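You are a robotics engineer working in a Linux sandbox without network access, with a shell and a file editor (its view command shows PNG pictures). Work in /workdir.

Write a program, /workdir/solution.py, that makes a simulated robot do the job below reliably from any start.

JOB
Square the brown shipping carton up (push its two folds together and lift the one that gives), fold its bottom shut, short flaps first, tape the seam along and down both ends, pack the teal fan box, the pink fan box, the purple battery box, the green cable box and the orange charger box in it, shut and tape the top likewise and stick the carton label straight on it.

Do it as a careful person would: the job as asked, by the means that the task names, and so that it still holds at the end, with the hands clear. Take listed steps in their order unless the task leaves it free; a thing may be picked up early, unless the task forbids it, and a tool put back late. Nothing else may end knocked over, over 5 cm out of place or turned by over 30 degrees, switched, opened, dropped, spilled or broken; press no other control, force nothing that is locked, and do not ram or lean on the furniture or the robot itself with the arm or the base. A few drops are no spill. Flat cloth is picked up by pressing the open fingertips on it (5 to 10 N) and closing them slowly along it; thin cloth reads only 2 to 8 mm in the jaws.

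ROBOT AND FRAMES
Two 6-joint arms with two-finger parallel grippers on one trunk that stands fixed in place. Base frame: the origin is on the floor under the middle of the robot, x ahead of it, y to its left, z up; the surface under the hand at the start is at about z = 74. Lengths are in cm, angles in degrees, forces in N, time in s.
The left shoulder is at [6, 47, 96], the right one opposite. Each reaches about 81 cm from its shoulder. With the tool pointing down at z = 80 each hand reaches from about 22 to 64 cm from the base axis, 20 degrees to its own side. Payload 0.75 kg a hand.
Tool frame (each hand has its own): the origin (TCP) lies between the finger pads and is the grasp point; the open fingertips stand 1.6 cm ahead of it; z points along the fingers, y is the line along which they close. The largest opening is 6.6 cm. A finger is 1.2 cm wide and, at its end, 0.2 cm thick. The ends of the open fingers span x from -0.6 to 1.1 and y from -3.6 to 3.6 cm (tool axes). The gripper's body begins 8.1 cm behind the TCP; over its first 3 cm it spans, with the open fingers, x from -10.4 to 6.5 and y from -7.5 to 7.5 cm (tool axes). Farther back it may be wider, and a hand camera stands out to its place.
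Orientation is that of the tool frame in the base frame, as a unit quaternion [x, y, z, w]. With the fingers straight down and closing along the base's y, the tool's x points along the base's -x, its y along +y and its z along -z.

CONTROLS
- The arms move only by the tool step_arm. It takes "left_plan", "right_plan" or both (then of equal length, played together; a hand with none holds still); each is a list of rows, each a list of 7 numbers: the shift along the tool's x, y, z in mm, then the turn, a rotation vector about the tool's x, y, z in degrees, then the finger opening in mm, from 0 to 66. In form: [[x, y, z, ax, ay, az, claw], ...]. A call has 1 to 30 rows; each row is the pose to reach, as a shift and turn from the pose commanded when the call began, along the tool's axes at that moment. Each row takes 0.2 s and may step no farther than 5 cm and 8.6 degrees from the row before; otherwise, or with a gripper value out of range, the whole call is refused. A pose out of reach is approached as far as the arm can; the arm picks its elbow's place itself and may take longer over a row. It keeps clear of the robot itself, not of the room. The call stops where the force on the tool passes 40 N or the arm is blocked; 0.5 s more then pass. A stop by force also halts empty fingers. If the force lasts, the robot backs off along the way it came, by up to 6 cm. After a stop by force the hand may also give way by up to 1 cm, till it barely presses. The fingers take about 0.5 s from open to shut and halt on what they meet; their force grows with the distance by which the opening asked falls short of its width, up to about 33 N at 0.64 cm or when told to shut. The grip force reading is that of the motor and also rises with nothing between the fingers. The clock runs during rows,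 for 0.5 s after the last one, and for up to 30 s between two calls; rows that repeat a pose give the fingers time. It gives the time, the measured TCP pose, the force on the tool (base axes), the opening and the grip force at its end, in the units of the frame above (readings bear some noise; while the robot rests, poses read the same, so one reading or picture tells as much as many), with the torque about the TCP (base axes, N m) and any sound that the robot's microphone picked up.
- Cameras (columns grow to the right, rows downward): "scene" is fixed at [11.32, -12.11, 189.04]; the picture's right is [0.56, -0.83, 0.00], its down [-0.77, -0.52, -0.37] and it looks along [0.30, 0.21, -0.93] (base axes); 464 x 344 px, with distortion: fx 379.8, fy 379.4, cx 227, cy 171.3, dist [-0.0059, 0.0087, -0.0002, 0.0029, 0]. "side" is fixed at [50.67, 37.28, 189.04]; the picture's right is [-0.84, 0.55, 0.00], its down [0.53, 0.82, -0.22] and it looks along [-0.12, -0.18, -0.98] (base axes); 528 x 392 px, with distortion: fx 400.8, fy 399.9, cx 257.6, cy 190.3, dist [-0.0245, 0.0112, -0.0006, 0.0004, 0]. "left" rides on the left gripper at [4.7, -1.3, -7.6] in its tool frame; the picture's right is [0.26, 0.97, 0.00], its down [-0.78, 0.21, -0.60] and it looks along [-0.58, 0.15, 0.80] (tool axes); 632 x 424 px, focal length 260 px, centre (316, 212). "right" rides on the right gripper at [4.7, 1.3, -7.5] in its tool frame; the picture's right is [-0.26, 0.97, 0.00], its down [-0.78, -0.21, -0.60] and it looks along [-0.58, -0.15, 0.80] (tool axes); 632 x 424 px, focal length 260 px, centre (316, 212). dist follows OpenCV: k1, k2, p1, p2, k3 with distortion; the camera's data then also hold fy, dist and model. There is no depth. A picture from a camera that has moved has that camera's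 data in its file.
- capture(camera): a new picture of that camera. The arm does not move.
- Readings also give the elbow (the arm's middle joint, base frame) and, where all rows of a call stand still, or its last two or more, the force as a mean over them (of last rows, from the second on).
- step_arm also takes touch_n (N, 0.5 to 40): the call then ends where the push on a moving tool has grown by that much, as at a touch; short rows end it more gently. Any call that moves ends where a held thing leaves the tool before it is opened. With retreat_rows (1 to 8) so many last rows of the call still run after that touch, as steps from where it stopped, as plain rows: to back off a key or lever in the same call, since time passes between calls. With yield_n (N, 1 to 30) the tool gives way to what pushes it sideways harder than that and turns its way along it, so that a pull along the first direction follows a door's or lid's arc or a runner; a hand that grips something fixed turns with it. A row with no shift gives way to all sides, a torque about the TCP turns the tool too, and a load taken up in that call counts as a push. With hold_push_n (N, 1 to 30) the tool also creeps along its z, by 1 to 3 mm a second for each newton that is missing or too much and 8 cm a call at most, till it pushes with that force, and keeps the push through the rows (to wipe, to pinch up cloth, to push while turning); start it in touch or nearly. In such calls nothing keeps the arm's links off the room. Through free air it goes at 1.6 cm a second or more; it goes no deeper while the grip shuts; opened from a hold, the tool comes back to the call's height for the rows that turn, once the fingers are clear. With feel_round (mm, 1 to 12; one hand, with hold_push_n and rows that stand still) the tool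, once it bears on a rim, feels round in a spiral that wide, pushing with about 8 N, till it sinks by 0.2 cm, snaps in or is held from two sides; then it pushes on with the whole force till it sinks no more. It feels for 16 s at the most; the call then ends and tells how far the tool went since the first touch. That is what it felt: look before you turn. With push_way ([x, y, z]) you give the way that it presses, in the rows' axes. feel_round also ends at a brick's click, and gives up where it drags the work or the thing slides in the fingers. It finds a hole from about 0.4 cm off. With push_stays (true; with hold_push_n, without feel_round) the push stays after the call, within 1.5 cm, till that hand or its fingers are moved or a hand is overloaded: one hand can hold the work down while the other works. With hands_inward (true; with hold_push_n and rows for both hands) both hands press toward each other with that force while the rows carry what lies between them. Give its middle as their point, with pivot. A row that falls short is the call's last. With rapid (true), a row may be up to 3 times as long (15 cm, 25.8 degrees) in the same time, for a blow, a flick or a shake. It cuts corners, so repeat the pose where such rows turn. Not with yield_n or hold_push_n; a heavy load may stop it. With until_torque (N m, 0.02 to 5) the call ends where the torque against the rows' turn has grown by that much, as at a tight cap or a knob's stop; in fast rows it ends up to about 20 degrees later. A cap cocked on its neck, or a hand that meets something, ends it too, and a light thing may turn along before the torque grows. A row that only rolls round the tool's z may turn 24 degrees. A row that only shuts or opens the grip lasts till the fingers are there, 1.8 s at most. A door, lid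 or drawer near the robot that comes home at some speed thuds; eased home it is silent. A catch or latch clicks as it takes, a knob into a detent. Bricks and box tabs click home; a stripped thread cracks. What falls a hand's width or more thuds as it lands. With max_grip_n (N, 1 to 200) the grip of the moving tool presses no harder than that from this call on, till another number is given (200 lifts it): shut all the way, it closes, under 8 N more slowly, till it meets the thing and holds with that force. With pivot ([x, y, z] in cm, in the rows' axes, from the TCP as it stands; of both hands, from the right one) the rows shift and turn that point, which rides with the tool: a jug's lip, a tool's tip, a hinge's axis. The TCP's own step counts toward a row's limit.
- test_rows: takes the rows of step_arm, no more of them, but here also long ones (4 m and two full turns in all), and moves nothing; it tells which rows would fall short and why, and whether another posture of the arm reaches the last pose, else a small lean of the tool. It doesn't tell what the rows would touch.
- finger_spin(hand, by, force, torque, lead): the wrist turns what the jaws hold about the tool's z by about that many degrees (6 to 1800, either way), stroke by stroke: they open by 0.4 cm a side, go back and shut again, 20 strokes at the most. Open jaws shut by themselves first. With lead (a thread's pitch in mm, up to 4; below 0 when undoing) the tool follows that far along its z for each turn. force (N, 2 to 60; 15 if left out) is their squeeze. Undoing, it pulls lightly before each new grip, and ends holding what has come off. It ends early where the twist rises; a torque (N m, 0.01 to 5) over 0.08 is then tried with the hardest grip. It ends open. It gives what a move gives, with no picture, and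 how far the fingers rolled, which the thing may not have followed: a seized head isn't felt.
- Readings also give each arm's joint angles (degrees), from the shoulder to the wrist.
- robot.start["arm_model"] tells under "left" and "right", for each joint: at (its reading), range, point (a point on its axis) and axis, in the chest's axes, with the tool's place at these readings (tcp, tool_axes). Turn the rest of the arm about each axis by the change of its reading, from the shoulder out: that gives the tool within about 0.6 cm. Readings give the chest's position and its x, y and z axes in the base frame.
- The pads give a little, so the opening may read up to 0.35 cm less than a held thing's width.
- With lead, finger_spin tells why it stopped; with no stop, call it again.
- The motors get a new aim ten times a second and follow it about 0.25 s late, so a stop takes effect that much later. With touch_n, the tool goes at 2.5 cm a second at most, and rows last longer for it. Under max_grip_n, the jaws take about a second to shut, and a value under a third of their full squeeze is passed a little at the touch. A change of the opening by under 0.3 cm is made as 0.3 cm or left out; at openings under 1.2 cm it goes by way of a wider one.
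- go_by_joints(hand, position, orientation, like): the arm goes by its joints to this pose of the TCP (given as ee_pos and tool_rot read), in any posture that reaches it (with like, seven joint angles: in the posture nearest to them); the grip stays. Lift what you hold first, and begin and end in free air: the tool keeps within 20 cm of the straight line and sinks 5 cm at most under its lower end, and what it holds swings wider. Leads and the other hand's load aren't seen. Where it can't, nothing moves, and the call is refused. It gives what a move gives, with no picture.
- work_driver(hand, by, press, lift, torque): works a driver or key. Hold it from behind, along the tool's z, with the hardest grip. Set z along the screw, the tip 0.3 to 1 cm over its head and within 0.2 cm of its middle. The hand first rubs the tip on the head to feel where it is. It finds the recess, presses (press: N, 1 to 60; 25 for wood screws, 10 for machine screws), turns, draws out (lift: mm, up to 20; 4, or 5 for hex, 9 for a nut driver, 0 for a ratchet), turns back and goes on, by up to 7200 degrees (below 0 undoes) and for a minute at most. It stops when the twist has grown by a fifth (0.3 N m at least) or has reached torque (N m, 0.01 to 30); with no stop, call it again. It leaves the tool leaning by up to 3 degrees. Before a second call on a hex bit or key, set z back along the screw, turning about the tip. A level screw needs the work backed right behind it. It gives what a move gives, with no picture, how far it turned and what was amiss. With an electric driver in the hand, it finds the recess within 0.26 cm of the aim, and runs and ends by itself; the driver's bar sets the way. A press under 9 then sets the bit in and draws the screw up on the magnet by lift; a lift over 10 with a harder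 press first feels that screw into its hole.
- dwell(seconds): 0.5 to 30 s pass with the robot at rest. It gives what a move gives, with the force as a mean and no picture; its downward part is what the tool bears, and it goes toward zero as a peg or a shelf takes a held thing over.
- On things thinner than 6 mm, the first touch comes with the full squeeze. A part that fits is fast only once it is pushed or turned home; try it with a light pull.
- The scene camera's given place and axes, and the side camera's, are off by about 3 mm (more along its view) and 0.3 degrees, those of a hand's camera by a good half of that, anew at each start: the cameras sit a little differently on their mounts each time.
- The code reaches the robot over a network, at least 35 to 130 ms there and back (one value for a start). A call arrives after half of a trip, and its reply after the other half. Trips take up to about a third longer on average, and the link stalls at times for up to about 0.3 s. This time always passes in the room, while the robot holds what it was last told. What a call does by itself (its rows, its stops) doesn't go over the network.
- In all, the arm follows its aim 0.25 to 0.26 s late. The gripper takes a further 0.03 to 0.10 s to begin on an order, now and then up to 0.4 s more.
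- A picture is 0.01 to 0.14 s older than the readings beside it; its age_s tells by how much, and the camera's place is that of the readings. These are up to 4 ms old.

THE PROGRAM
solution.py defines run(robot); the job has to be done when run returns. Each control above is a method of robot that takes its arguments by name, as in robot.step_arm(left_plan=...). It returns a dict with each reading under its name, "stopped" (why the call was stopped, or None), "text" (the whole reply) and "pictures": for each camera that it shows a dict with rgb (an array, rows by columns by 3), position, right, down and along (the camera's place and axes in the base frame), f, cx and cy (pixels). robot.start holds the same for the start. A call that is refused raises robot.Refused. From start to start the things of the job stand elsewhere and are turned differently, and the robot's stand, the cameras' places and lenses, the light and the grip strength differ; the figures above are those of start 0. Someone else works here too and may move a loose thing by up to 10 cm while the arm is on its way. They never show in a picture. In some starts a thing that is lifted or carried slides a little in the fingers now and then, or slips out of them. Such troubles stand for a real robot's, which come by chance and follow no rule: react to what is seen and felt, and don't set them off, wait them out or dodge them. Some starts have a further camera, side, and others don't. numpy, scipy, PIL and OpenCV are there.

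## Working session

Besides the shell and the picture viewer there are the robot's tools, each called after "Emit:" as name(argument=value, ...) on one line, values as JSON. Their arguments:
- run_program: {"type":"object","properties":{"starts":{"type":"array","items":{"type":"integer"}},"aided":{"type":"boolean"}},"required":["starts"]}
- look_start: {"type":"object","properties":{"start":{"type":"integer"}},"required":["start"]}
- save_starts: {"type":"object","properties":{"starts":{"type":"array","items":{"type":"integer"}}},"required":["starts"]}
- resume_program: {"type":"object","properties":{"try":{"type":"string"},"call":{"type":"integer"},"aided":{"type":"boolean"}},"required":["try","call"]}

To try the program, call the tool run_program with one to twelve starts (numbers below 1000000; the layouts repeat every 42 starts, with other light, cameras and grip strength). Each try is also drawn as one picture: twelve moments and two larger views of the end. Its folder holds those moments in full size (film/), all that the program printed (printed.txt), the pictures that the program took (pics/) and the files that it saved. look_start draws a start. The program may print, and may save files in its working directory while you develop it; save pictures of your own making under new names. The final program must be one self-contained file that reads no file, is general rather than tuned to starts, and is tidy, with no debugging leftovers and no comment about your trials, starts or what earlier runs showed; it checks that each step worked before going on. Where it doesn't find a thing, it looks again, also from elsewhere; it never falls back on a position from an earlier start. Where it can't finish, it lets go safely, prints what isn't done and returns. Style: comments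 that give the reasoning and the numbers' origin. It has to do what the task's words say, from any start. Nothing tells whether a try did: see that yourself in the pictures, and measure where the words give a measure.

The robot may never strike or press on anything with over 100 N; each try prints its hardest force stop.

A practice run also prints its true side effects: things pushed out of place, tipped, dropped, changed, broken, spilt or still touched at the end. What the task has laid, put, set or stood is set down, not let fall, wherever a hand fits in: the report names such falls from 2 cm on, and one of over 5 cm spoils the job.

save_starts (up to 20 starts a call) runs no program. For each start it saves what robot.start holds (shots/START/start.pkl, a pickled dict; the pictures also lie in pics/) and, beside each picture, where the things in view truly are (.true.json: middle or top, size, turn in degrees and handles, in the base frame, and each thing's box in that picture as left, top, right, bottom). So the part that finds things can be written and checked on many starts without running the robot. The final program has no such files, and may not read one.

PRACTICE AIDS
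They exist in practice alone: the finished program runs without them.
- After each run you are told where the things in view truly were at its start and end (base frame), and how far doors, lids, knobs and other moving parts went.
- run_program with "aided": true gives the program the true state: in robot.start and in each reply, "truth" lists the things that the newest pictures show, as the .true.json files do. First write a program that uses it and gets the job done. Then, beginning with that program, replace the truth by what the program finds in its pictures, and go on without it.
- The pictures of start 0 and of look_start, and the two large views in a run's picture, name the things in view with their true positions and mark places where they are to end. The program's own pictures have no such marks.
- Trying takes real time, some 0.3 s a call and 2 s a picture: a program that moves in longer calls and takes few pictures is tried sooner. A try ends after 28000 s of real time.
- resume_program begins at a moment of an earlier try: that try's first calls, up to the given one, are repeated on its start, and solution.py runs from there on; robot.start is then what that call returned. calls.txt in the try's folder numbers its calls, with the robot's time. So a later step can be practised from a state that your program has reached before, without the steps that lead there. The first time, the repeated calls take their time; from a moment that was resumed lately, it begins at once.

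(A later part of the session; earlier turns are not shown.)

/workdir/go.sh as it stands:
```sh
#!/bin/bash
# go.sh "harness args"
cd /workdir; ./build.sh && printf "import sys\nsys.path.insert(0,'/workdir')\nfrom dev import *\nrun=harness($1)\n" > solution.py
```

```bash
cd /workdir && cat src/1_arms.py
```

```text
"""Squares, tapes, packs, shuts and labels the shipping carton.

Lengths are in cm, angles in degrees, forces in N, all in the base frame unless said otherwise.
"""
import itertools
from dataclasses import dataclass, field, replace
from functools import cached_property

import cv2
import numpy as np
from scipy.optimize import minimize
from scipy.spatial.transform import Rotation


class Trouble(Exception):
    """A step that cannot be finished."""


# ---------------------------------------------------------------------------------------------
# Geometry
# ---------------------------------------------------------------------------------------------

X, Y, Z = np.eye(3)
TABLE = 74.0


def vec(*values):
    return np.array(values, float)


def unit(v):
    return v / np.linalg.norm(v)


def turned(rotvec):
    """The rotation matrix of a rotation vector in degrees."""
    return cv2.Rodrigues(np.radians(np.asarray(rotvec, float)))[0]


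def rot(axis, degrees):
    return turned(axis * degrees)


def rotvec(matrix):
    return Rotation.from_matrix(matrix).as_rotvec(degrees=True)


def sin(degrees):
    return np.sin(np.radians(degrees))


def cos(degrees):
    return np.cos(np.radians(degrees))


def wrap(degrees, period=360):
    return (degrees + period / 2) % period - period / 2


def heading(v):
    return np.degrees(np.arctan2(v[1], v[0]))


@dataclass(frozen=True)
class Place:
    """A level frame on the table. Called with (x, y, height) it gives that point in the base frame."""
    x: float
    y: float
    yaw: float = 0.0

    @property
    def axes(self):
        return rot(Z, self.yaw)

    def __call__(self, x=0.0, y=0.0, z=0.0):
        return vec(self.x, self.y, TABLE) + self.axes @ vec(x, y, z)

    def local(self, points):
        return (points - self()) @ self.axes

    def moved(self, x=0.0, y=0.0, yaw=0.0):
        return Place(*self(x, y)[:2], self.yaw + yaw)

    def toward(self, other, share):
        return Place(*(a + (b - a) * share for a, b in zip(vars(self).values(), vars(other).values())))

    def distance(self, other):
        return np.hypot(self.x - other.x, self.y - other.y)


# ---------------------------------------------------------------------------------------------
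# The arms
# ---------------------------------------------------------------------------------------------

# Links and joint ranges as robot.start["arm_model"] gives them. Its third joint never moves.
UPPER_ARM, UPPER_ARM_LEAN, FOREARM, HAND = 30.594, 11.31, 30.0, 20.0
JOINT_RANGE = np.array([[-175, 175], [-104, 70], [2, 178], [-175, 175], [-105, 126], [-175, 175]])
LEVEL = np.column_stack([-Z, Y, X])  # the tool pointing ahead, its small camera underneath

# The joints are springs with friction: N m per radian, from how far they give under a known push,
# and the degrees by which each stays behind its aim.
STIFFNESS = vec(77, 265, 260, 44, 96, 10)
FRICTION_LAG = vec(0.17, 0.55, 0.27, 0.12, 0.2, 0.22)

TCP = vec(0, 0, 0)
TIP = vec(0, 0, 1.7)  # the fingertips, in the tool's axes
OPEN = 6.6


def pointing(azimuth, dip, roll=0):
    """Tool axes: pointing to that azimuth and so far below level. At roll 0 the fingers close level."""
    return rot(Z, azimuth) @ rot(Y, dip) @ LEVEL @ rot(Z, roll)


DOWN = pointing(0, 90)


@dataclass(frozen=True)
class Way:
    """A station on a hand's path: the point `at` of the tool stands at `point` and pushes with `push`."""
    point: np.ndarray
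    axes: np.ndarray
    claw: float = None
    push: np.ndarray = field(default_factory=lambda: np.zeros(3))
    at: np.ndarray = field(default_factory=TIP.copy)
    cocked: bool = False  # the wrist bent upward; it starts bent downward

    @property
    def tcp(self):
        return self.point - self.axes @ self.at

    def shifted(self, by, **changes):
        return replace(self, point=self.point + by, **changes)

    def backed(self, by, **changes):
        return self.shifted(-by * self.axes[:, 2], **changes)

    def toward(self, other, share):
        """On the straight way to the other station, turning about that one's tool point."""
        start = self.tcp + self.axes @ other.at
        return replace(other, point=start + (other.point - start) * share,
                       axes=self.axes @ turned(rotvec(self.axes.T @ other.axes) * share),
                       push=self.push + (other.push - self.push) * share)


class Arm:
    """One arm. Its poses are true ones: the readings with the joints' offsets put right."""

    def __init__(self, name):
        self.name = name
        self.side = 1 if name == "left" else -1  # the sign of y on this arm's side
        self.shoulder = vec(6, 47 * self.side, 96)
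        self.offset = np.zeros(6)  # true minus read joint angles
        self.mount = np.zeros(6)   # shift and turn of the camera on the hand
        self.sag = np.zeros(6)     # where the joints come to rest in free air, less their aim
        self.sense = np.zeros(6)   # the way each joint last turned
        self.adrift = False        # whether its commanded pose is only roughly known
        self.load = None           # weight and centre (tool axes) of a heavy thing in the hand

    def read(self, reply):
        self.angles = np.delete(reply[self.name + "_joint angles"], 2)
        self.reading = (vec(*reply[self.name + "_ee_pos"]),
                        Rotation.from_quat(reply[self.name + "_tool_rot"]).as_matrix())
        self.opening = reply[self.name + "_opening"]
        self.force = vec(*reply[self.name + "_ft_force"])

    def restart(self, claw):
        """Goes on from where the arm stands, as the robot does after a stop."""
        self.sent = self.reading
        self.command = self.angles.astype(float)
        self.aim = self.wanted = self.angles + self.offset
        self.sense = np.zeros(6)
        self.way = replace(self.here(), claw=claw)

    def here(self, at=TIP):
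        tcp, axes = self.forward(self.angles + self.offset)
        return Way(tcp + axes @ at, axes, at=at, cocked=self.angles[4] + self.offset[4] < 0)

    def chain(self, q):
        """Each joint's axis and a point on it, and the tool's axes."""
        m = -self.side
        base = rot(Z, m * q[0])
        elbow = self.shoulder + base @ rot(Y, q[1] + UPPER_ARM_LEAN) @ Z * UPPER_ARM
        fore = base @ rot(Y, q[1] + q[2] - 90)
        wrist = elbow + fore @ X * FOREARM
        rolled = fore @ rot(X, m * q[3])
        tool = rolled @ rot(Y, q[4]) @ rot(X, m * q[5]) @ LEVEL
        axes = np.array([m * Z, base @ Y, base @ Y, m * fore @ X, rolled @ Y, m * tool @ Z])
        return axes, np.array([self.shoulder, self.shoulder, elbow, wrist, wrist, wrist]), tool

    def forward(self, q):
        _, points, tool = self.chain(q)
        return points[-1] + tool @ Z * HAND, tool

    def solve(self, way, spare=1.0, joints=6):
        """The station's joint angles; None if one of the first `joints` has under 4 degrees times `spare` left."""
        m = -self.side
        wrist = way.tcp - way.axes @ Z * HAND - self.shoulder
        out, span = np.hypot(*wrist[:2]), np.linalg.norm(wrist)
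        if not 8 < span < UPPER_ARM + FOREARM - 0.2 * spare:
            return None
        rise = np.degrees(np.arctan2(wrist[2], out)
                          + np.arccos((UPPER_ARM ** 2 + span ** 2 - FOREARM ** 2) / (2 * UPPER_ARM * span)))
        slope = np.degrees(np.arctan2(wrist[2] - UPPER_ARM * sin(rise), out - UPPER_ARM * cos(rise)))
        w = (rot(Z, heading(wrist)) @ rot(Y, -slope)).T @ way.axes @ LEVEL.T
        shoulder = 90 - rise - UPPER_ARM_LEAN
        q = vec(m * heading(wrist), shoulder, 90 - shoulder - slope, m * heading((-w[2, 0], w[1, 0])),
                np.degrees(np.arccos(np.clip(w[0, 0], -1, 1))), m * heading((w[0, 2], w[0, 1])))
        if way.cocked:
            q[3:] = wrap(q[3] + 180), -q[4], wrap(q[5] + 180)
        inside = (q > JOINT_RANGE[:, 0] + 4 * spare) & (q < JOINT_RANGE[:, 1] - 4 * spare)
        return q if inside[:joints].all() else None

    def joints(self, way):
        q = self.solve(way)
        if q is None:
            raise Trouble(f"the {self.name} hand does not reach {np.round(way.point)}")
        return q

    def reaching(self, way):
        """The station with the tool leaned away from the shoulder as far as the arm's length asks."""
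        axis = unit(np.cross(way.point - self.shoulder, Z))
        leaned = (replace(way, axes=rot(axis, lean) @ way.axes) for lean in range(0, 45, 4))
        return next((station for station in leaned if self.solve(station, spare=4, joints=2) is not None), way)

    def stiff_wristed(self, way):
        """The station with the wrist's joints left as they are, for when they cannot hold the tool's bearing."""
        q = self.solve(way, joints=3)
        return way if q is None else Way(*self.forward(np.r_[q[:3], self.aim[3:]]), way.claw, at=TCP, cocked=way.cocked)

    def give(self, q, way):
        """The degrees by which the joints must be aimed beyond q for the push and the load."""
        axes, points, tool = self.chain(q)
        tcp = points[-1] + tool @ Z * HAND

        def bend(force, at):
            return np.degrees((np.cross(tcp + tool @ at - points, force) * axes).sum(1) / 100 / STIFFNESS)

        # The robot takes an arm that stays 6.5 cm or 7.5 degrees behind its aim for blocked; friction adds to both.
        pushing = bend(way.push, way.at)
        pushing /= max(np.linalg.norm(self.forward(q + pushing)[0] - tcp) / 5.6, abs(pushing[0]) / 6.2, 1)
        return pushing + (bend(self.load[0] * Z, self.load[1]) if self.load else 0)

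    def asked(self, way):
        """About the angles that are asked for at this station; by these the robot keeps clear of itself."""
        return self.joints(way) - self.offset - self.sag

    def command_for(self, q, way):
        """The joint angles to ask for, so that the joints truly get to q."""
        wanted = q + self.give(q, way) - self.sag
        change = wanted - self.wanted
        self.sense = np.where(np.abs(change) > 0.02, np.sign(change), self.sense)
        self.aim, self.way, self.wanted = q, way, wanted
        return wanted + FRICTION_LAG * self.sense - self.offset


class Arms:
    """Moves both arms along stations, in rows that step_arm takes."""

    ROW_SHIFT, ROW_TURN, ROWS = 4.8, 8.3, 30  # a little under the limits of step_arm

    def __init__(self, robot):
        self.robot = robot
        self.left, self.right = self.both = Arm("left"), Arm("right")
        self.heard, self.calls = [], 0
        self.take(robot.start)
        for arm in self.both:
            arm.restart(min(arm.opening, OPEN))

    def take(self, reply):
        self.calls += 1
        # A row that falls short shifts all later ones, so it counts as a stop.
        self.stopped = reply["stopped"] or next((key for key in reply if "out of reach" in key), None)
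        self.heard += [str(value) for key, value in reply.items() if "heard" in key]
        for arm in self.both:
            arm.read(reply)
            if reply["stopped"]:  # it sets the commanded poses of both hands to the measured ones
                arm.sent, arm.command = arm.reading, arm.angles

    def go_by_joints(self, arm, pose, angles):
        self.take(self.robot.go_by_joints(
            hand=arm.name, position=pose[0].tolist(), orientation=Rotation.from_matrix(pose[1]).as_quat().tolist(),
            like=np.insert(angles, 2, 0).tolist()))
        arm.restart(arm.way.claw)
        if not self.stopped:
            arm.sent, arm.command = pose, angles

    def zero(self, *arms):
        """Rows count from a commanded pose that no reading shows; go_by_joints sets it outright."""
        for arm in arms:
            try:
                self.go_by_joints(arm, arm.reading, arm.angles)
                arm.adrift = False
            except self.robot.Refused:  # too near the robot itself; it is done before a later move
                arm.restart(arm.way.claw)
                arm.adrift = True

    def move(self, paths, step=3.0, turn=7.0, hold=0, swing=False, touching=False, **options):
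        """Takes each arm of `paths` through its stations, at `step` cm and `turn` degrees a row.

        With `swing`, or where the straight way runs into a limit, the joints turn evenly instead. Unless
        a hand pushes or is `touching`, what it falls short at the end is made good in the moves that follow.
        """
        paths = {arm: path if isinstance(path, list) else [path] for arm, path in paths.items()}
        commands = {arm: [] for arm in paths}
        self.zero(*(arm for arm in paths if arm.adrift and swing))
        for arm, path in paths.items():
            if path[0].cocked != arm.way.cocked:  # rows do not take the wrist through its straight position
                angles = arm.asked(path[0])
                self.go_by_joints(arm, arm.forward(angles), angles)
        goals = {arm: [arm.joints(way) for way in path] for arm, path in paths.items()}
        for leg in range(max(map(len, paths.values()))):
            ends, count = {}, 1
            for arm, path in paths.items():
                end, q = path[min(leg, len(path) - 1)], goals[arm][min(leg, len(path) - 1)]
                ends[arm] = replace(end, claw=arm.way.claw) if end.claw is None else end, q
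                count = max(count, np.linalg.norm(end.point - arm.way.toward(end, 0).point) / step,
                            np.linalg.norm(rotvec(arm.way.axes.T @ end.axes)) / turn,
                            np.linalg.norm(end.push - arm.way.push) / 4, np.abs(q - arm.aim).max() / 14)
            shares = np.linspace(0, 1, int(np.ceil(count - 1e-6)) + 1)[1:]
            for arm, (end, q_end) in ends.items():
                ways = [arm.way.toward(end, share) for share in shares]
                angles = [None if swing else arm.solve(way) for way in ways]
                if any(q is None for q in angles):
                    if not swing and np.abs(q_end - arm.aim).max() > 120:
                        raise Trouble(f"the {arm.name} hand would have to spin round to reach {np.round(end.point)}")
                    angles = arm.aim + np.outer(shares, q_end - arm.aim)
                commands[arm] += [(arm.command_for(q, way), way.claw) for q, way in zip(angles, ways)]
        self.play({arm: rows + rows[-1:] * hold for arm, rows in commands.items()}, **options)
        for arm in paths:
            if not (self.stopped or touching or arm.way.push.any()):
                arm.sag += 0.8 * np.clip(arm.angles + arm.offset - arm.aim, -1.5, 1.5)
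        if self.stopped and "as much as was asked" not in self.stopped:
            why = self.stopped
            if "out of reach" in why:
                self.zero(*paths)
            raise Trouble(f"the arm was stopped: {why}")

    def touch(self, arm, way, force, step):
        """Goes toward the station until the hand meets something, and tells how far above it that is.

        The joints' friction alone may stop it, so only a second stop at the same height counts.
        """
        height = np.inf
        for _ in range(5):
            self.move({arm: way}, step=step, touching=True, touch_n=force)
            before, height = height, (arm.here(way.at).point - way.point)[2]
            if not self.stopped or before - height < 0.15:
                break
        self.push_again()
        return height

    def push_again(self):
        """A stop of one hand takes the other's push off as well."""
        for arm in self.both:
            if arm.way.push.any():
                self.move({arm: arm.way})

    def play(self, commands, **options):
        """Sends rows of joint angles and openings, split where a row would be too long."""
        rows = {arm: [] for arm in commands}
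        for row in zip(*commands.values()):
            for count in itertools.count(1):
                parts = {arm: [arm.forward(arm.command + (q - arm.command) * k / count)
                               for k in range(1, count + 1)] for arm, (q, _) in zip(commands, row)}
                if count > 30 or all(self.short([(rows[arm] or [arm.sent])[-1]] + poses)
                                     for arm, poses in parts.items()):
                    break
            for arm, (q, claw) in zip(commands, row):
                rows[arm] += [(*pose, claw) for pose in parts[arm]]
                arm.command = q
        for first in range(0, len(rows[arm]), self.ROWS):
            plans = {}
            for arm in commands:
                origin, axes = arm.sent
                chunk = rows[arm][first:first + self.ROWS]
                plans[arm.name + "_plan"] = [
                    np.r_[(p - origin) @ axes * 10, rotvec(axes.T @ r), claw * 10].tolist() for p, r, claw in chunk]
                arm.sent = chunk[-1][:2]
            self.take(self.robot.step_arm(**plans, **options))
            if self.stopped:
                for arm in commands:
                    arm.restart(arm.way.claw)
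                return

    def short(self, poses):
        return all(np.linalg.norm(b[0] - a[0]) < self.ROW_SHIFT
                   and np.linalg.norm(rotvec(a[1].T @ b[1])) < self.ROW_TURN for a, b in zip(poses, poses[1:]))

    def settle(self, *arms, within=0.25):
        """Repeats the last station until the hands truly stand there."""
        for _ in range(3):
            if all(np.linalg.norm(arm.here(arm.way.at).point - arm.way.point) < within for arm in arms):
                return
            self.move({arm: arm.way for arm in arms})

    def wait(self, seconds):
        self.take(self.robot.dwell(seconds=seconds))

    def grip(self, claw, *arms, **options):
        """Opens or shuts the fingers; such a row lasts until they are there."""
        for arm in arms:
            arm.way = replace(arm.way, claw=claw)
        self.take(self.robot.step_arm(**{arm.name + "_plan": [[0] * 6 + [claw * 10]] for arm in arms}, **options))
```

```bash
cd /workdir && cat src/4_bench.py src/A_run.py; cat dev.py; cat build.sh
```

```text
# ---------------------------------------------------------------------------------------------
# The bench: what stands where
# ---------------------------------------------------------------------------------------------

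def looking(target, axes, distance):
    """Has the target in the half of the hand camera's picture that the fingers leave free."""
    return Way(target, axes, OPEN, at=vec(4.7, 0, -7.6) + distance * vec(-sin(17), 0, cos(17)))


class Bench:
    """Finds the things and keeps their places."""

    def __init__(self, robot):
        self.arms = Arms(robot)
        self.eyes = Eyes(robot, self.arms)
        self.left, self.right = self.both = self.arms.both
        self.move = self.arms.move
        self.carton = self.angle = self.spot = self.gun = self.label = None
        self.twist = 0.0
        self.boxes = {}
        self.seen = None, []
        self.taping = None  # while the tape gun is out of its place: the height of the seam
        self.folded = False  # whether the long flaps that are up have been down once

    def lookout(self, arm, back=0):
        """High and to the side of the carton, looking at it and hiding little from the fixed cameras."""
        return looking(vec(37, 4, 80), pointing(-70 * arm.side, 62), 47 + back)

    def withdraw(self, *arms):
        away = [arm for arm in arms if np.abs(arm.aim - arm.joints(self.lookout(arm))).max() > 0.1]
        if away:
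            self.move({arm: self.lookout(arm) for arm in away}, step=4, turn=8, swing=True)

    def lift(self, arm):
        """Takes the hand straight up, until what it holds is over the carton's flaps."""
        way = replace(arm.way, push=0 * Z)
        heights = np.linspace(0, max(TABLE + OVER_FLAPS + 3 - (way.tcp + way.axes @ TIP)[2], 0), 5)
        path = [arm.reaching(way.shifted(height * Z)) for height in heights[1:]]
        if any(arm.solve(station) is None for station in path):
            path = arm.stiff_wristed(path[-1])
        self.move({arm: path}, step=2.5)

    def views(self, *arms):
        """From the fixed cameras and these hands; the last ones again if no arm has moved since."""
        if self.seen[0] != (self.arms.calls, arms):
            self.seen = (self.arms.calls, arms), self.eyes.room() + [self.eyes.hand(arm) for arm in arms]
        return list(self.seen[1])

    def sweep(self, arm):
        """Views of this arm's side of the table, and along the carton's far side, for what the fixed cameras miss."""
        inward = pointing(-80 * arm.side, 70)
        for x, y, axes in ((31, 38, DOWN), (48, 34, DOWN), (56, 12, inward), (56, 2, inward), (44, 16, DOWN), (27, 20, DOWN)):
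            self.move({arm: looking(vec(x, y * arm.side, TABLE), axes, 42)}, step=4, turn=8, swing=True)
            yield self.eyes.hand(arm)

    def seek(self, thing, arm, views, allowed=lambda points: True):
        """The thing's place, if need be after looking from elsewhere."""
        place = thing.search(views, allowed)
        if place is None:
            views = list(self.sweep(arm))
            place = thing.search(views + self.eyes.room(), allowed)
            self.withdraw(arm)
        if place is None:
            raise Trouble(f"the {thing.name} is nowhere to be seen")
        return place

    def seek_box(self, colour, views):
        """The orange box is nearly the colour of the carton and of the leaflet's drawings; it is not sought near them."""
        def allowed(points):
            x, y, off = points[..., 0], points[..., 1], np.abs(self.carton.local(points)[..., :2])
            if colour == "orange":
                return (off > vec(*FLAT[:2]) / 2 + 0.7).any(-1) & (y > 8) & ((x < self.far) | (y > 28))
            return (off > (WIDE, LONG)).any(-1) & (y > -15)

        return self.seek(BOXES[colour], self.left, views, allowed)

    def seek_gun(self, views):
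        return self.seek(GUN, self.right, views, lambda points: points[..., 1] < 5)

    def seek_label(self, views):
        return self.seek(LABEL, self.right, views, lambda points: points[..., 1] < -18)

    def survey(self):
        """Calibrates the arms, lines the fixed cameras up with them on the flat carton, and finds all things."""
        self.arms.zero(*self.both)
        self.eyes.calibrate()
        self.withdraw(*self.both)
        views = self.views(*self.both)
        rough = self.seek(FLAT_CARTON, self.right, views)
        self.carton = FLAT_CARTON.refine(views[-2:], rough) or rough
        self.eyes.line_up(views, CARD, placed(self.carton, *FLAT_CARTON.parts))
        self.move({arm: looking(vec(41, 38 * arm.side, TABLE), DOWN, 45) for arm in self.both},
                  step=4, turn=8, swing=True)
        views += [self.eyes.hand(arm) for arm in self.both]
        self.measure_table(views)
        self.gun, self.label = self.seek_gun(views), self.seek_label(views)
        self.boxes = {colour: self.seek_box(colour, views) for colour in BOXES}
        self.withdraw(*self.both)

    def measure_table(self, views):
        """The table's near edge, the wall 5 cm beyond its left end, and the leaflet's foot behind the carton."""
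        grid = table_grid(0)
        green = np.max([view.sample(view.mask("table"), grid) for view in views[-2:]], axis=0)
        self.near = grid[np.argmax(green.mean(1) > 0.1), 0, 0]
        self.wall = grid[0, green.mean(0) > 0.1, 1].max(initial=55) + 5
        steepest = min(views[:len(self.eyes.fixed)], key=lambda view: view.axes[2, 2])
        paper = cv2.blur(steepest.sample(steepest.mask("white"), grid), (9, 3)) > 0.6
        paper &= (grid[..., 0] > 45) & (np.abs(grid[..., 1] - 5) < 20)
        self.far = grid[paper, 0].min(initial=76)

    def gap(self, points):
        """How far each point is from the loose things and the leaflet."""
        blocks = [*gun_blocks(self.gun), feeder_block(self.label),
                  *(Block(place, SIZES[colour]) for colour, place in self.boxes.items())]
        return np.min([self.far - points[..., 0], *(b.gap(points) for b in blocks)], axis=0)

    def roomiest(self, places, points, margin, cost):
        """The cost and the cheapest of these places, where the points keep their margin or come nearest to it."""
        turns = {yaw: points @ rot(Z, yaw).T for yaw in {place.yaw for place in places}}
        lack = np.maximum(margin - self.gap(np.array([turns[p.yaw] + (p.x, p.y, TABLE) for p in places])), 0).max(1)
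        costs = 20 * lack + [cost(place) for place in places]
        return costs.min(), places[costs.argmin()]

    def find_carton(self, thing, *arms, spread=(3, 3, 10)):
        """Looks, also with these hands, where the carton was left, then as far around as someone may have moved it."""
        self.withdraw(*arms)
        for attempt in range(3):
            views = self.views(*arms)
            place = thing.refine(views, self.carton, spread)
            if place is None or place.distance(self.carton) > 3:
                place = thing.refine(views, thing.refine(views, self.carton, (12, 12, 30)) or self.carton, spread)
            if place:
                self.carton = replace(place, yaw=self.carton.yaw + wrap(place.yaw - self.carton.yaw, 180))
                return views
            if arms:
                self.move({arm: self.lookout(arm, 3 + 3 * attempt) for arm in arms}, swing=True)
        raise Trouble("the carton does not look as it should by now")

    def approach(self, arm, thing, place, hover, seek):
        """Hovers over the thing until a look from there finds it right under the hand."""
        for attempt in range(5):
            self.move({arm: hover(place)}, step=4, swing=True)
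            self.arms.settle(arm)
            found = thing.refine([self.eyes.hand(arm)], place)
            print('approach', thing.name, *(np.round(list(vars(p).values()), 2) for p in (place, found) if p))
            if found and found.distance(place) < 1.5:
                hover(found)
                return found
            if found is None:
                self.withdraw(arm)
            place = found or seek(self.views(arm))
        raise Trouble(f"the {thing.name} is not found from near by")


# ---------------------------------------------------------------------------------------------
# The job
# ---------------------------------------------------------------------------------------------

class Job(Labeller):

    def let_go(self):
        """Sets down what the hands hold and takes them back out of the way, as far as the arms allow."""
        def back_off(arm):
            way = arm.here(TCP)
            self.arms.grip(max(arm.way.claw, min(arm.opening + 0.6, OPEN)), arm)
            steeper = rot(Y, 12 * max(way.axes[0, 2], 0)) @ way.axes  # backing level, it would meet the base plate
            self.move({arm: arm.reaching(way.backed(6, axes=steeper).shifted(Z))}, step=1.5, touching=True)
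            self.lift(arm)

        actions = [self.return_gun, *(lambda arm=arm: back_off(arm) for arm in self.both), lambda: self.withdraw(*self.both)]
        for action in actions:
            try:
                action()
            except (Trouble, self.arms.robot.Refused) as trouble:
                print(f"While letting go, {trouble}.")

    def attempt(self, name, step):
        """Each step begins with a look at how things stand, so it can be begun anew."""
        for _ in range(3):
            try:
                step()
                return True
            except (Trouble, self.arms.robot.Refused) as trouble:
                print(f"While {name}, {trouble}.")
                self.let_go()
        return False

    def steps(self):
        packing = [(f"packing the {colour} box", lambda colour=colour: self.pack(colour)) for colour in BOXES]
        return [("finding the things", self.survey),
                ("squaring the carton", self.square),
                ("standing it bottom up", self.stand_on_head),
                ("folding the bottom shut", lambda: self.shut(BOTTOM)),
                ("taping the bottom to one end", lambda: self.tape_right_end(BOTTOM, False)),
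                ("turning the carton round", lambda: self.turn_round(BOTTOM)),
                ("taping the bottom to the other end", lambda: self.tape_right_end(BOTTOM, True)),
                ("turning it upright", self.turn_upright),
                *packing[:2],
                ("making room between the fans", self.spread_fans),
                *packing[2:],
                ("folding the top shut", lambda: self.shut(TOP)),
                ("taping the top to one end", lambda: self.tape_right_end(TOP, False)),
                ("turning the carton round", lambda: self.turn_round(TOP)),
                ("taping the top to the other end", lambda: self.tape_right_end(TOP, True)),
                ("sticking the label on", self.stick_label)]


def run(robot):
    job = Job(robot)
    steps = job.steps()
    while steps and job.attempt(*steps[0]):
        del steps[0]
    print("Not done: " + "; ".join(name for name, _ in steps) + "." if steps else "The carton is packed and labelled.")
"""development harness: logging, checkpoints, peeks"""
import sys,pickle,glob,os,time,traceback,inspect
sys.path.insert(0,'/workdir')
import job
from job import *
from PIL import Image,ImageDraw
np.set_printoptions(precision=1,suppress=True,linewidth=200)
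import builtins
def print(*a,**k):
    with open('log.txt','a') as fh: builtins.print(*a,file=fh,**k)
job.print=print
class Proxy:
    def __init__(s,robot,n=0): s._r=robot; s.n=n; s.start=robot.start; s.last=robot.start; s.truth=robot.start.get('truth',[]); s.Refused=robot.Refused; s.clock=0; s.pics=[]
    def __getattr__(s,k):
        if k.startswith('_'): raise AttributeError(k)
        fn=getattr(s._r,k)
        def call(**kw):
            r=fn(**kw); s.n+=1; s.kw=kw; s.truth=r.get('truth',s.truth); s.clock=r.get('clock',s.clock)
            if k!='capture':
                s.last=r
                odd={a[:40]:str(b)[:60] for a,b in r.items() if any(w in a for w in('reach','stopped in','heard','left the','slid'))}
                if odd: print('   !',s.n,odd,*([[(f(r[h+'_ee_pos']),f(r[h+'_ft_force'],0)) for h in ('left','right')]] if set(odd)!={'heard'} else []))
            return r
        return call
    def __getstate__(s): return {'n':s.n}
def f(v,n=1): return ' '.join(f'{x:.{n}f}' for x in v)
def state(truth,names=()):
    out=[]
    for t in truth:
        n=t['name'].replace('brown shipping carton','').strip()
        if 'now' in t:
            if abs(t['now'])>0.5 and not ('wall' in n and abs(t['now']-90)<3) and not ('bottom' in n and abs(t['now']-90)<1): out.append(''.join(w[0] for w in n.split())+f"{t['now']:.0f}")
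        elif n=='': out.append(f"C[{f(t['centre'])}]{t['yaw']:.0f}/{t['tilt']}")
        elif 'gun' in n and 'gun' in names and 'handles' in t:
            c=np.array(t['centre']); d=c-np.array(t['handles'][0]); h=rot(Z,t['yaw'])@X
            phi=-np.degrees(np.arctan2(d[2],d@h))+10.95; cs,sn=cos(phi),sin(phi)
            out.append(f"gun[{f(c)}]{t['yaw']:.0f}/{t.get('tilt')} roller[{f(c+14.1*(h*cs-Z*sn)-5*(h*sn+Z*cs))}]{phi:.0f}")
        elif any(w in n for w in names): out.append(f"{n.split()[0]}[{f(t.get('centre',t.get('top')))}]{t['yaw']:.0f}/{t.get('tilt')}")
    return ' '.join(sorted(out))
def harness(first=0,last=99,ckpt=None,peek=(),log=(),cams=None,names=(),custom=None,pre=None,size=30,every=lambda w:True,follow=False,skip=(),retry=True):
    def run(robot):
        P=Proxy(robot)
        if ckpt:
            J=pickle.load(open(glob.glob(f'/workdir/runs/{ckpt}/ck{first}.pkl')[0],'rb')); P.n=J.arms.robot.n
            J.arms.robot=J.eyes.robot=P
            off=max(np.linalg.norm(a.reading[0]-robot.start[a.name+'_ee_pos']) for a in J.both)
            print('resumed, hands off by',round(off,2),state(P.truth))
            for a in J.both: a.way=Way(**vars(a.way)); a.adrift=False
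            J.taping=None
            J.arms.take(robot.start); J.wall=getattr(J,'wall',65)
            if off>0.4 and not any(a.way.push.any() for a in J.both): J.arms.zero(*J.both)
        else: J=Job(P)
        cur=[first]; shots=[]; move=Arms.move; grip=Arms.grip
        def note(arms,where):
            with open('all.txt','a') as fh: builtins.print(f'#{P.n} {where}',*[f"{a.name[0].upper()} p[{f(a.here(a.way.at).point)}] e[{f(a.here(a.way.at).point-a.way.point)}] P[{f(a.way.push,0)}] F[{f(a.force,0)}] o{a.opening:.2f} s[{f(a.sag)}]" for a in arms],file=fh)
            if cur[0] not in log and cur[0] not in peek or not every(where): return
            if cur[0] in peek:
                for c in cams or J.eyes.fixed:
                    v=View(P.capture(camera=c)['pictures'][c],1)
                    if c in J.eyes.fixed and J.carton:
                        px,d=v.project((list(arms)[-1].here().point if follow else J.carton(0,0,12))[None]); r=size*v.focal[0]/d[0]; u,w=px[0]
                        im=Image.fromarray(v.rgb).crop((u-r,w-r*.8,u+r,w+r*.8)).resize((300,240),Image.BICUBIC)
                    else: im=Image.fromarray(v.rgb).resize((300,240))
                    ImageDraw.Draw(im).text((2,2),f'{P.n} {where}',fill=(255,255,0)); shots.append(im)
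            print(f'#{P.n} {where}',*[f"{a.name[0].upper()} {'p['+f(a.here(a.way.at).point)+'] ' if a.load else ''}e[{f(a.here(a.way.at).point-a.way.point)}] F[{f(a.force,0)}] o{a.opening:.1f}" for a in arms],'|',state(P.truth,names))
        def caller():
            fr=inspect.stack()[2]; return f'{fr.function}:{fr.lineno}'
        def moved(self,paths,*a,**k):
            w=caller()
            try: move(self,paths,*a,**k)
            finally:
                if not w.startswith(('withdraw','settle')): note(list(paths),w)
        def gripped(self,claw,*arms,**k): w=caller(); grip(self,claw,*arms,**k); note(arms,w)
        Arms.move=moved; Arms.grip=gripped; J.move=J.arms.move
        hand,room=Eyes.hand,Eyes.room; views=[]
        def keep(v): views.append((cur[0],P.n,{k:x for k,x in vars(v).items() if k not in('masks','sums','hsv')},P.truth))
        def hand2(self,arm): v=hand(self,arm); keep(v); return v
        def room2(self): V=room(self); [keep(v) for v in V]; return V
        Eyes.hand,Eyes.room=hand2,room2
        def failed(e):
            W=Image.new('RGB',(1264,848))
            for j,c in enumerate(robot.start['pictures']): W.paste(Image.fromarray(P.capture(camera=c)['pictures'][c]['rgb']).resize((632,424)),(j%2*632,j//2*424))
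            W.save(f'fail{P.n}.png')
            print('FAILED in',cur[0],'call',P.n,repr(e)[:90],state(P.truth,names),[f'{t.name}:{t.lineno}' for t in traceback.extract_tb(e.__traceback__)[1:] if t.name not in('moved','gripped')])
        try:
            if pre: pre(J)
            if custom: custom(J,P)
            for i,(name,step) in enumerate(J.steps()):
                if i<first or i>last or custom or i in skip: continue
                cur[0]=i; t=time.process_time()
                def watched():
                    try: step()
                    except (Trouble,robot.Refused) as e: failed(e); raise
                if not (J.attempt(name,watched) if retry else watched() or 1): print('GAVE UP'); break
                c=J.carton; print(f'== {i} {name}: call {P.n} t={P.clock:.0f} cpu={time.process_time()-t:.0f} carton {c.x:.1f} {c.y:.1f} {c.yaw:.0f} |',state(P.truth,names))
                mv=J.move; J.move=None; pickle.dump(J,open(f'ck{i+1}.pkl','wb')); J.move=mv
        except Exception as e:
            failed(e)
        finally:
            Arms.move,Arms.grip,Eyes.hand,Eyes.room=move,grip,hand,room
            pickle.dump(views,open('views.pkl','wb'))
            for k in range(0,len(shots),24):
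                S=shots[k:k+24]; W=Image.new('RGB',(300*min(6,len(S)),240*-(-len(S)//6)))
                for j,im in enumerate(S): W.paste(im,(j%6*300,j//6*240))
                W.save(f'peek{k//24}.png')
    return run
def load_views(run):
    out=[]
    for step,n,d,T in pickle.load(open(glob.glob(f'/workdir/runs/{run}/views.pkl')[0],'rb')):
        v=View.__new__(View); v.__dict__.update(d,sums={},step=step,n=n,truth=T); out.append(v)
    return out
def quick_top(J):
    J.find_carton(OPEN_CARTON,*J.both); J.dip=3; J.choose_spot(38.5,5.4); J.stand_up(5.4,90); J.find_carton(OPEN_CARTON,*J.both)
    J.shut(10.4); J.first_strip(10.4)
def weak_once(J):
    job.FOOTHOLD,job.RAISED=3,80.01
    ft=job.Handler.find_tube
    n=[0]
    def f2(self):
        job.FOOTHOLD,job.RAISED=11,84; n[0]+=1
        if n[0]>4: raise Exception('enough')
        ft(self)
    job.Handler.find_tube=f2
#!/bin/bash
cd /workdir; cat src/[0-9]_*.py src/A_*.py > job.py; python3 -c "import job"
```

```bash
cd /workdir && python3 - <<'E'
from PIL import Image
d='runs/172_start252/pics/'
W=Image.new('RGB',(4*464,3*344))
for i,n in enumerate((31,76,99)):
    for j,c in enumerate(('scene','side','left','right')):
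        W.paste(Image.open(f'{d}{n+j:03d}_{c}.png').resize((464,344)),(j*464,i*344))
W.save('tmp/v.png')
E
./go.sh "0,2,peek=(1,2),names=('teal','gun'),size=36" && cat solution.py
```

```text
import sys
sys.path.insert(0,'/workdir')
from dev import *
run=harness(0,2,peek=(1,2),names=('teal','gun'),size=36)
```

View /workdir/tmp/v.png

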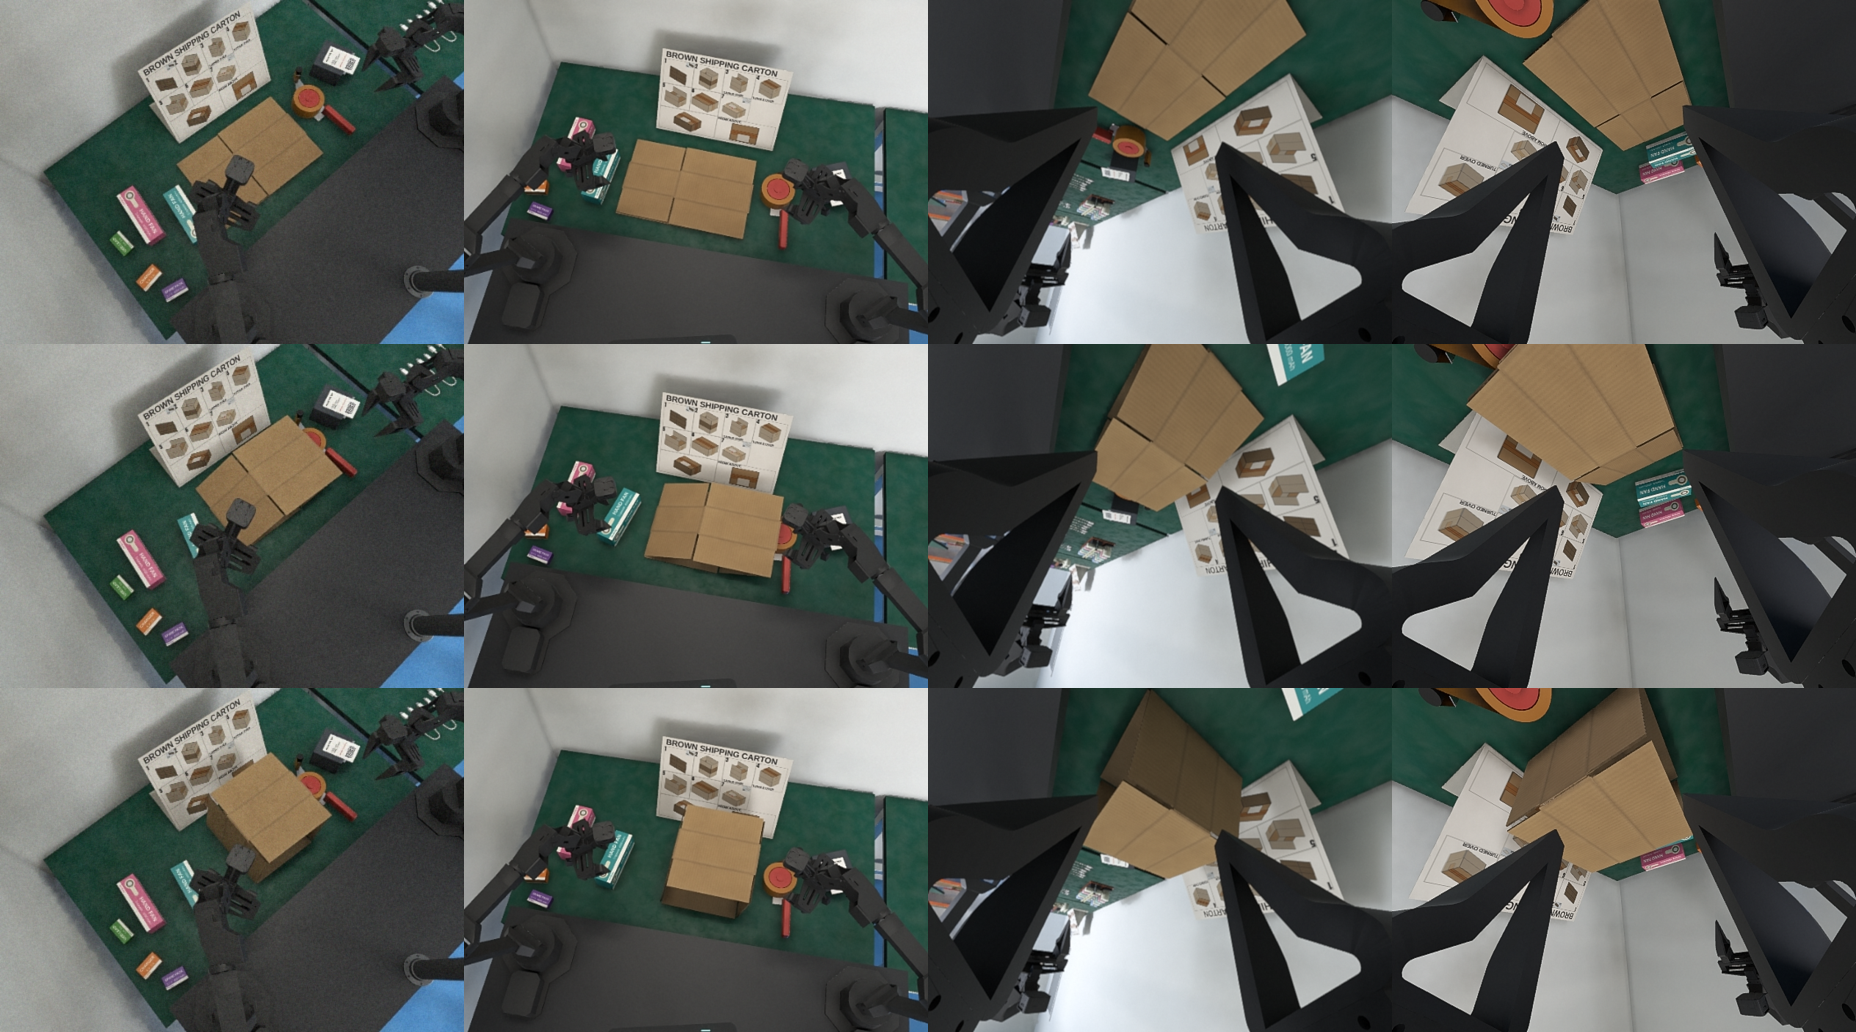

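Emit:
run_program(starts=[252], aided=true)

```text
start 252: the program ran to its end; ended at 147 s after 155 calls; force stops 0; side effects: none; picture: runs/173_start252/film.png
truly, at the start (base frame, cm): teal fan box middle [38.7, 37.8, 77.3], turned -7.0 degrees; brown shipping carton inside top [36.4, 18.0, 83.3], turned -93.0 degrees; pink fan box middle [48.0, 48.9, 77.3], turned 175.0 degrees; purple battery box middle [23.4, 54.9, 75.2], turned -101.0 degrees; green cable box middle [45.4, 59.1, 75.2], turned 5.0 degrees; orange charger box middle [31.3, 58.6, 75.7], turned -82.0 degrees; carton label middle [45.5, -39.3, 81.5], turned -68.0 degrees; brown shipping carton back bottom flap middle [30.4, 0.3, 75.2], turned to 0.0 degrees (shut 90.0, open 0.0); brown shipping carton back wall middle [40.0, -0.2, 75.2], turned to 178.0 degrees (shut 90.0, open 0.0); brown shipping carton front bottom flap middle [31.3, 18.2, 74.2], turned to 0.0 degrees (shut 90.0, open 0.0); brown shipping carton left bottom flap middle [31.8, 21.7, 74.9], turned to 0.0 degrees (shut 90.0, open 0.0); brown shipping carton back top flap middle [49.6, -0.7, 75.2], turned to 0.0 degrees (shut 90.0, open 0.0); brown shipping carton left wall middle [41.1, 21.3, 74.9], turned to 2.0 degrees (shut 90.0, open 0.0); red tape gun middle [39.1, -21.9, 76.9], turned 2.0 degrees; brown shipping carton front top flap middle [50.5, 17.3, 74.2], turned to 0.0 degrees (shut 90.0, open 0.0); brown shipping carton left top flap middle [50.3, 20.8, 74.9], turned to 0.0 degrees (shut 90.0, open 0.0)
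truly, at the end (base frame, cm): brown shipping carton middle [24.4, 4.5, 88.1], turned -91.0 degrees; teal fan box middle [38.9, 39.4, 77.3], turned -1.0 degrees; brown shipping carton inside top [33.6, 4.4, 92.6], turned -91.0 degrees; pink fan box middle [48.0, 48.9, 77.3], turned 175.0 degrees; purple battery box middle [23.4, 54.9, 75.2], turned -101.0 degrees; green cable box middle [45.4, 59.1, 75.2], turned 5.0 degrees; orange charger box middle [31.3, 58.6, 75.7], turned -82.0 degrees; carton label middle [45.5, -39.3, 81.5], turned -68.0 degrees; brown shipping carton left bottom flap middle [33.8, 17.3, 97.4], turned to -0.3 degrees (shut 90.0, open 0.0); brown shipping carton right bottom flap middle [33.4, -8.2, 97.4], turned to -0.5 degrees (shut 90.0, open 0.0); brown shipping carton left wall middle [33.8, 17.2, 88.1], turned to 90.9 degrees (shut 90.0, open 0.0); brown shipping carton right wall middle [33.4, -8.1, 88.1], turned to 90.9 degrees (shut 90.0, open 0.0); brown shipping carton front bottom flap middle [24.4, 4.5, 97.8], turned to 0.1 degrees (shut 90.0, open 0.0); brown shipping carton back bottom flap middle [42.9, 4.6, 97.8], turned to -1.5 degrees (shut 90.0, open 0.0); brown shipping carton left top flap middle [33.8, 17.2, 78.9], turned to 0.0 degrees (shut 90.0, open 0.0); brown shipping carton right top flap middle [33.4, -8.1, 78.9], turned to -0.0 degrees (shut 90.0, open 0.0)
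truly, parts that move: brown shipping carton back bottom flap turns from 90 (shut) to 0 (open) degrees: 0 at the start, -1.5 to 0 on the way, -1.5 at the end; brown shipping carton back wall turns from 90 (shut) to 0 (open) degrees: 178 at the start, 45 to 178 on the way, 89.1 at the end; brown shipping carton front bottom flap turns from 90 (shut) to 0 (open) degrees: 0 at the start, 0 to 0.1 on the way, 0.1 at the end; brown shipping carton left bottom flap turns from 90 (shut) to 0 (open) degrees: 0 at the start, -1.8 to 0 on the way, -0.3 at the end; brown shipping carton back top flap turns from 90 (shut) to 0 (open) degrees: 0 at the start, 0 to 0 on the way, 0 at the end; brown shipping carton left wall turns from 90 (shut) to 0 (open) degrees: 2 at the start, 2 to 135 on the way, 90.9 at the end; brown shipping carton front top flap turns from 90 (shut) to 0 (open) degrees: 0 at the start, 0 to 0.1 on the way, 0.1 at the end; brown shipping carton left top flap turns from 90 (shut) to 0 (open) degrees: 0 at the start, 0 to 0 on the way, 0 at the end
```

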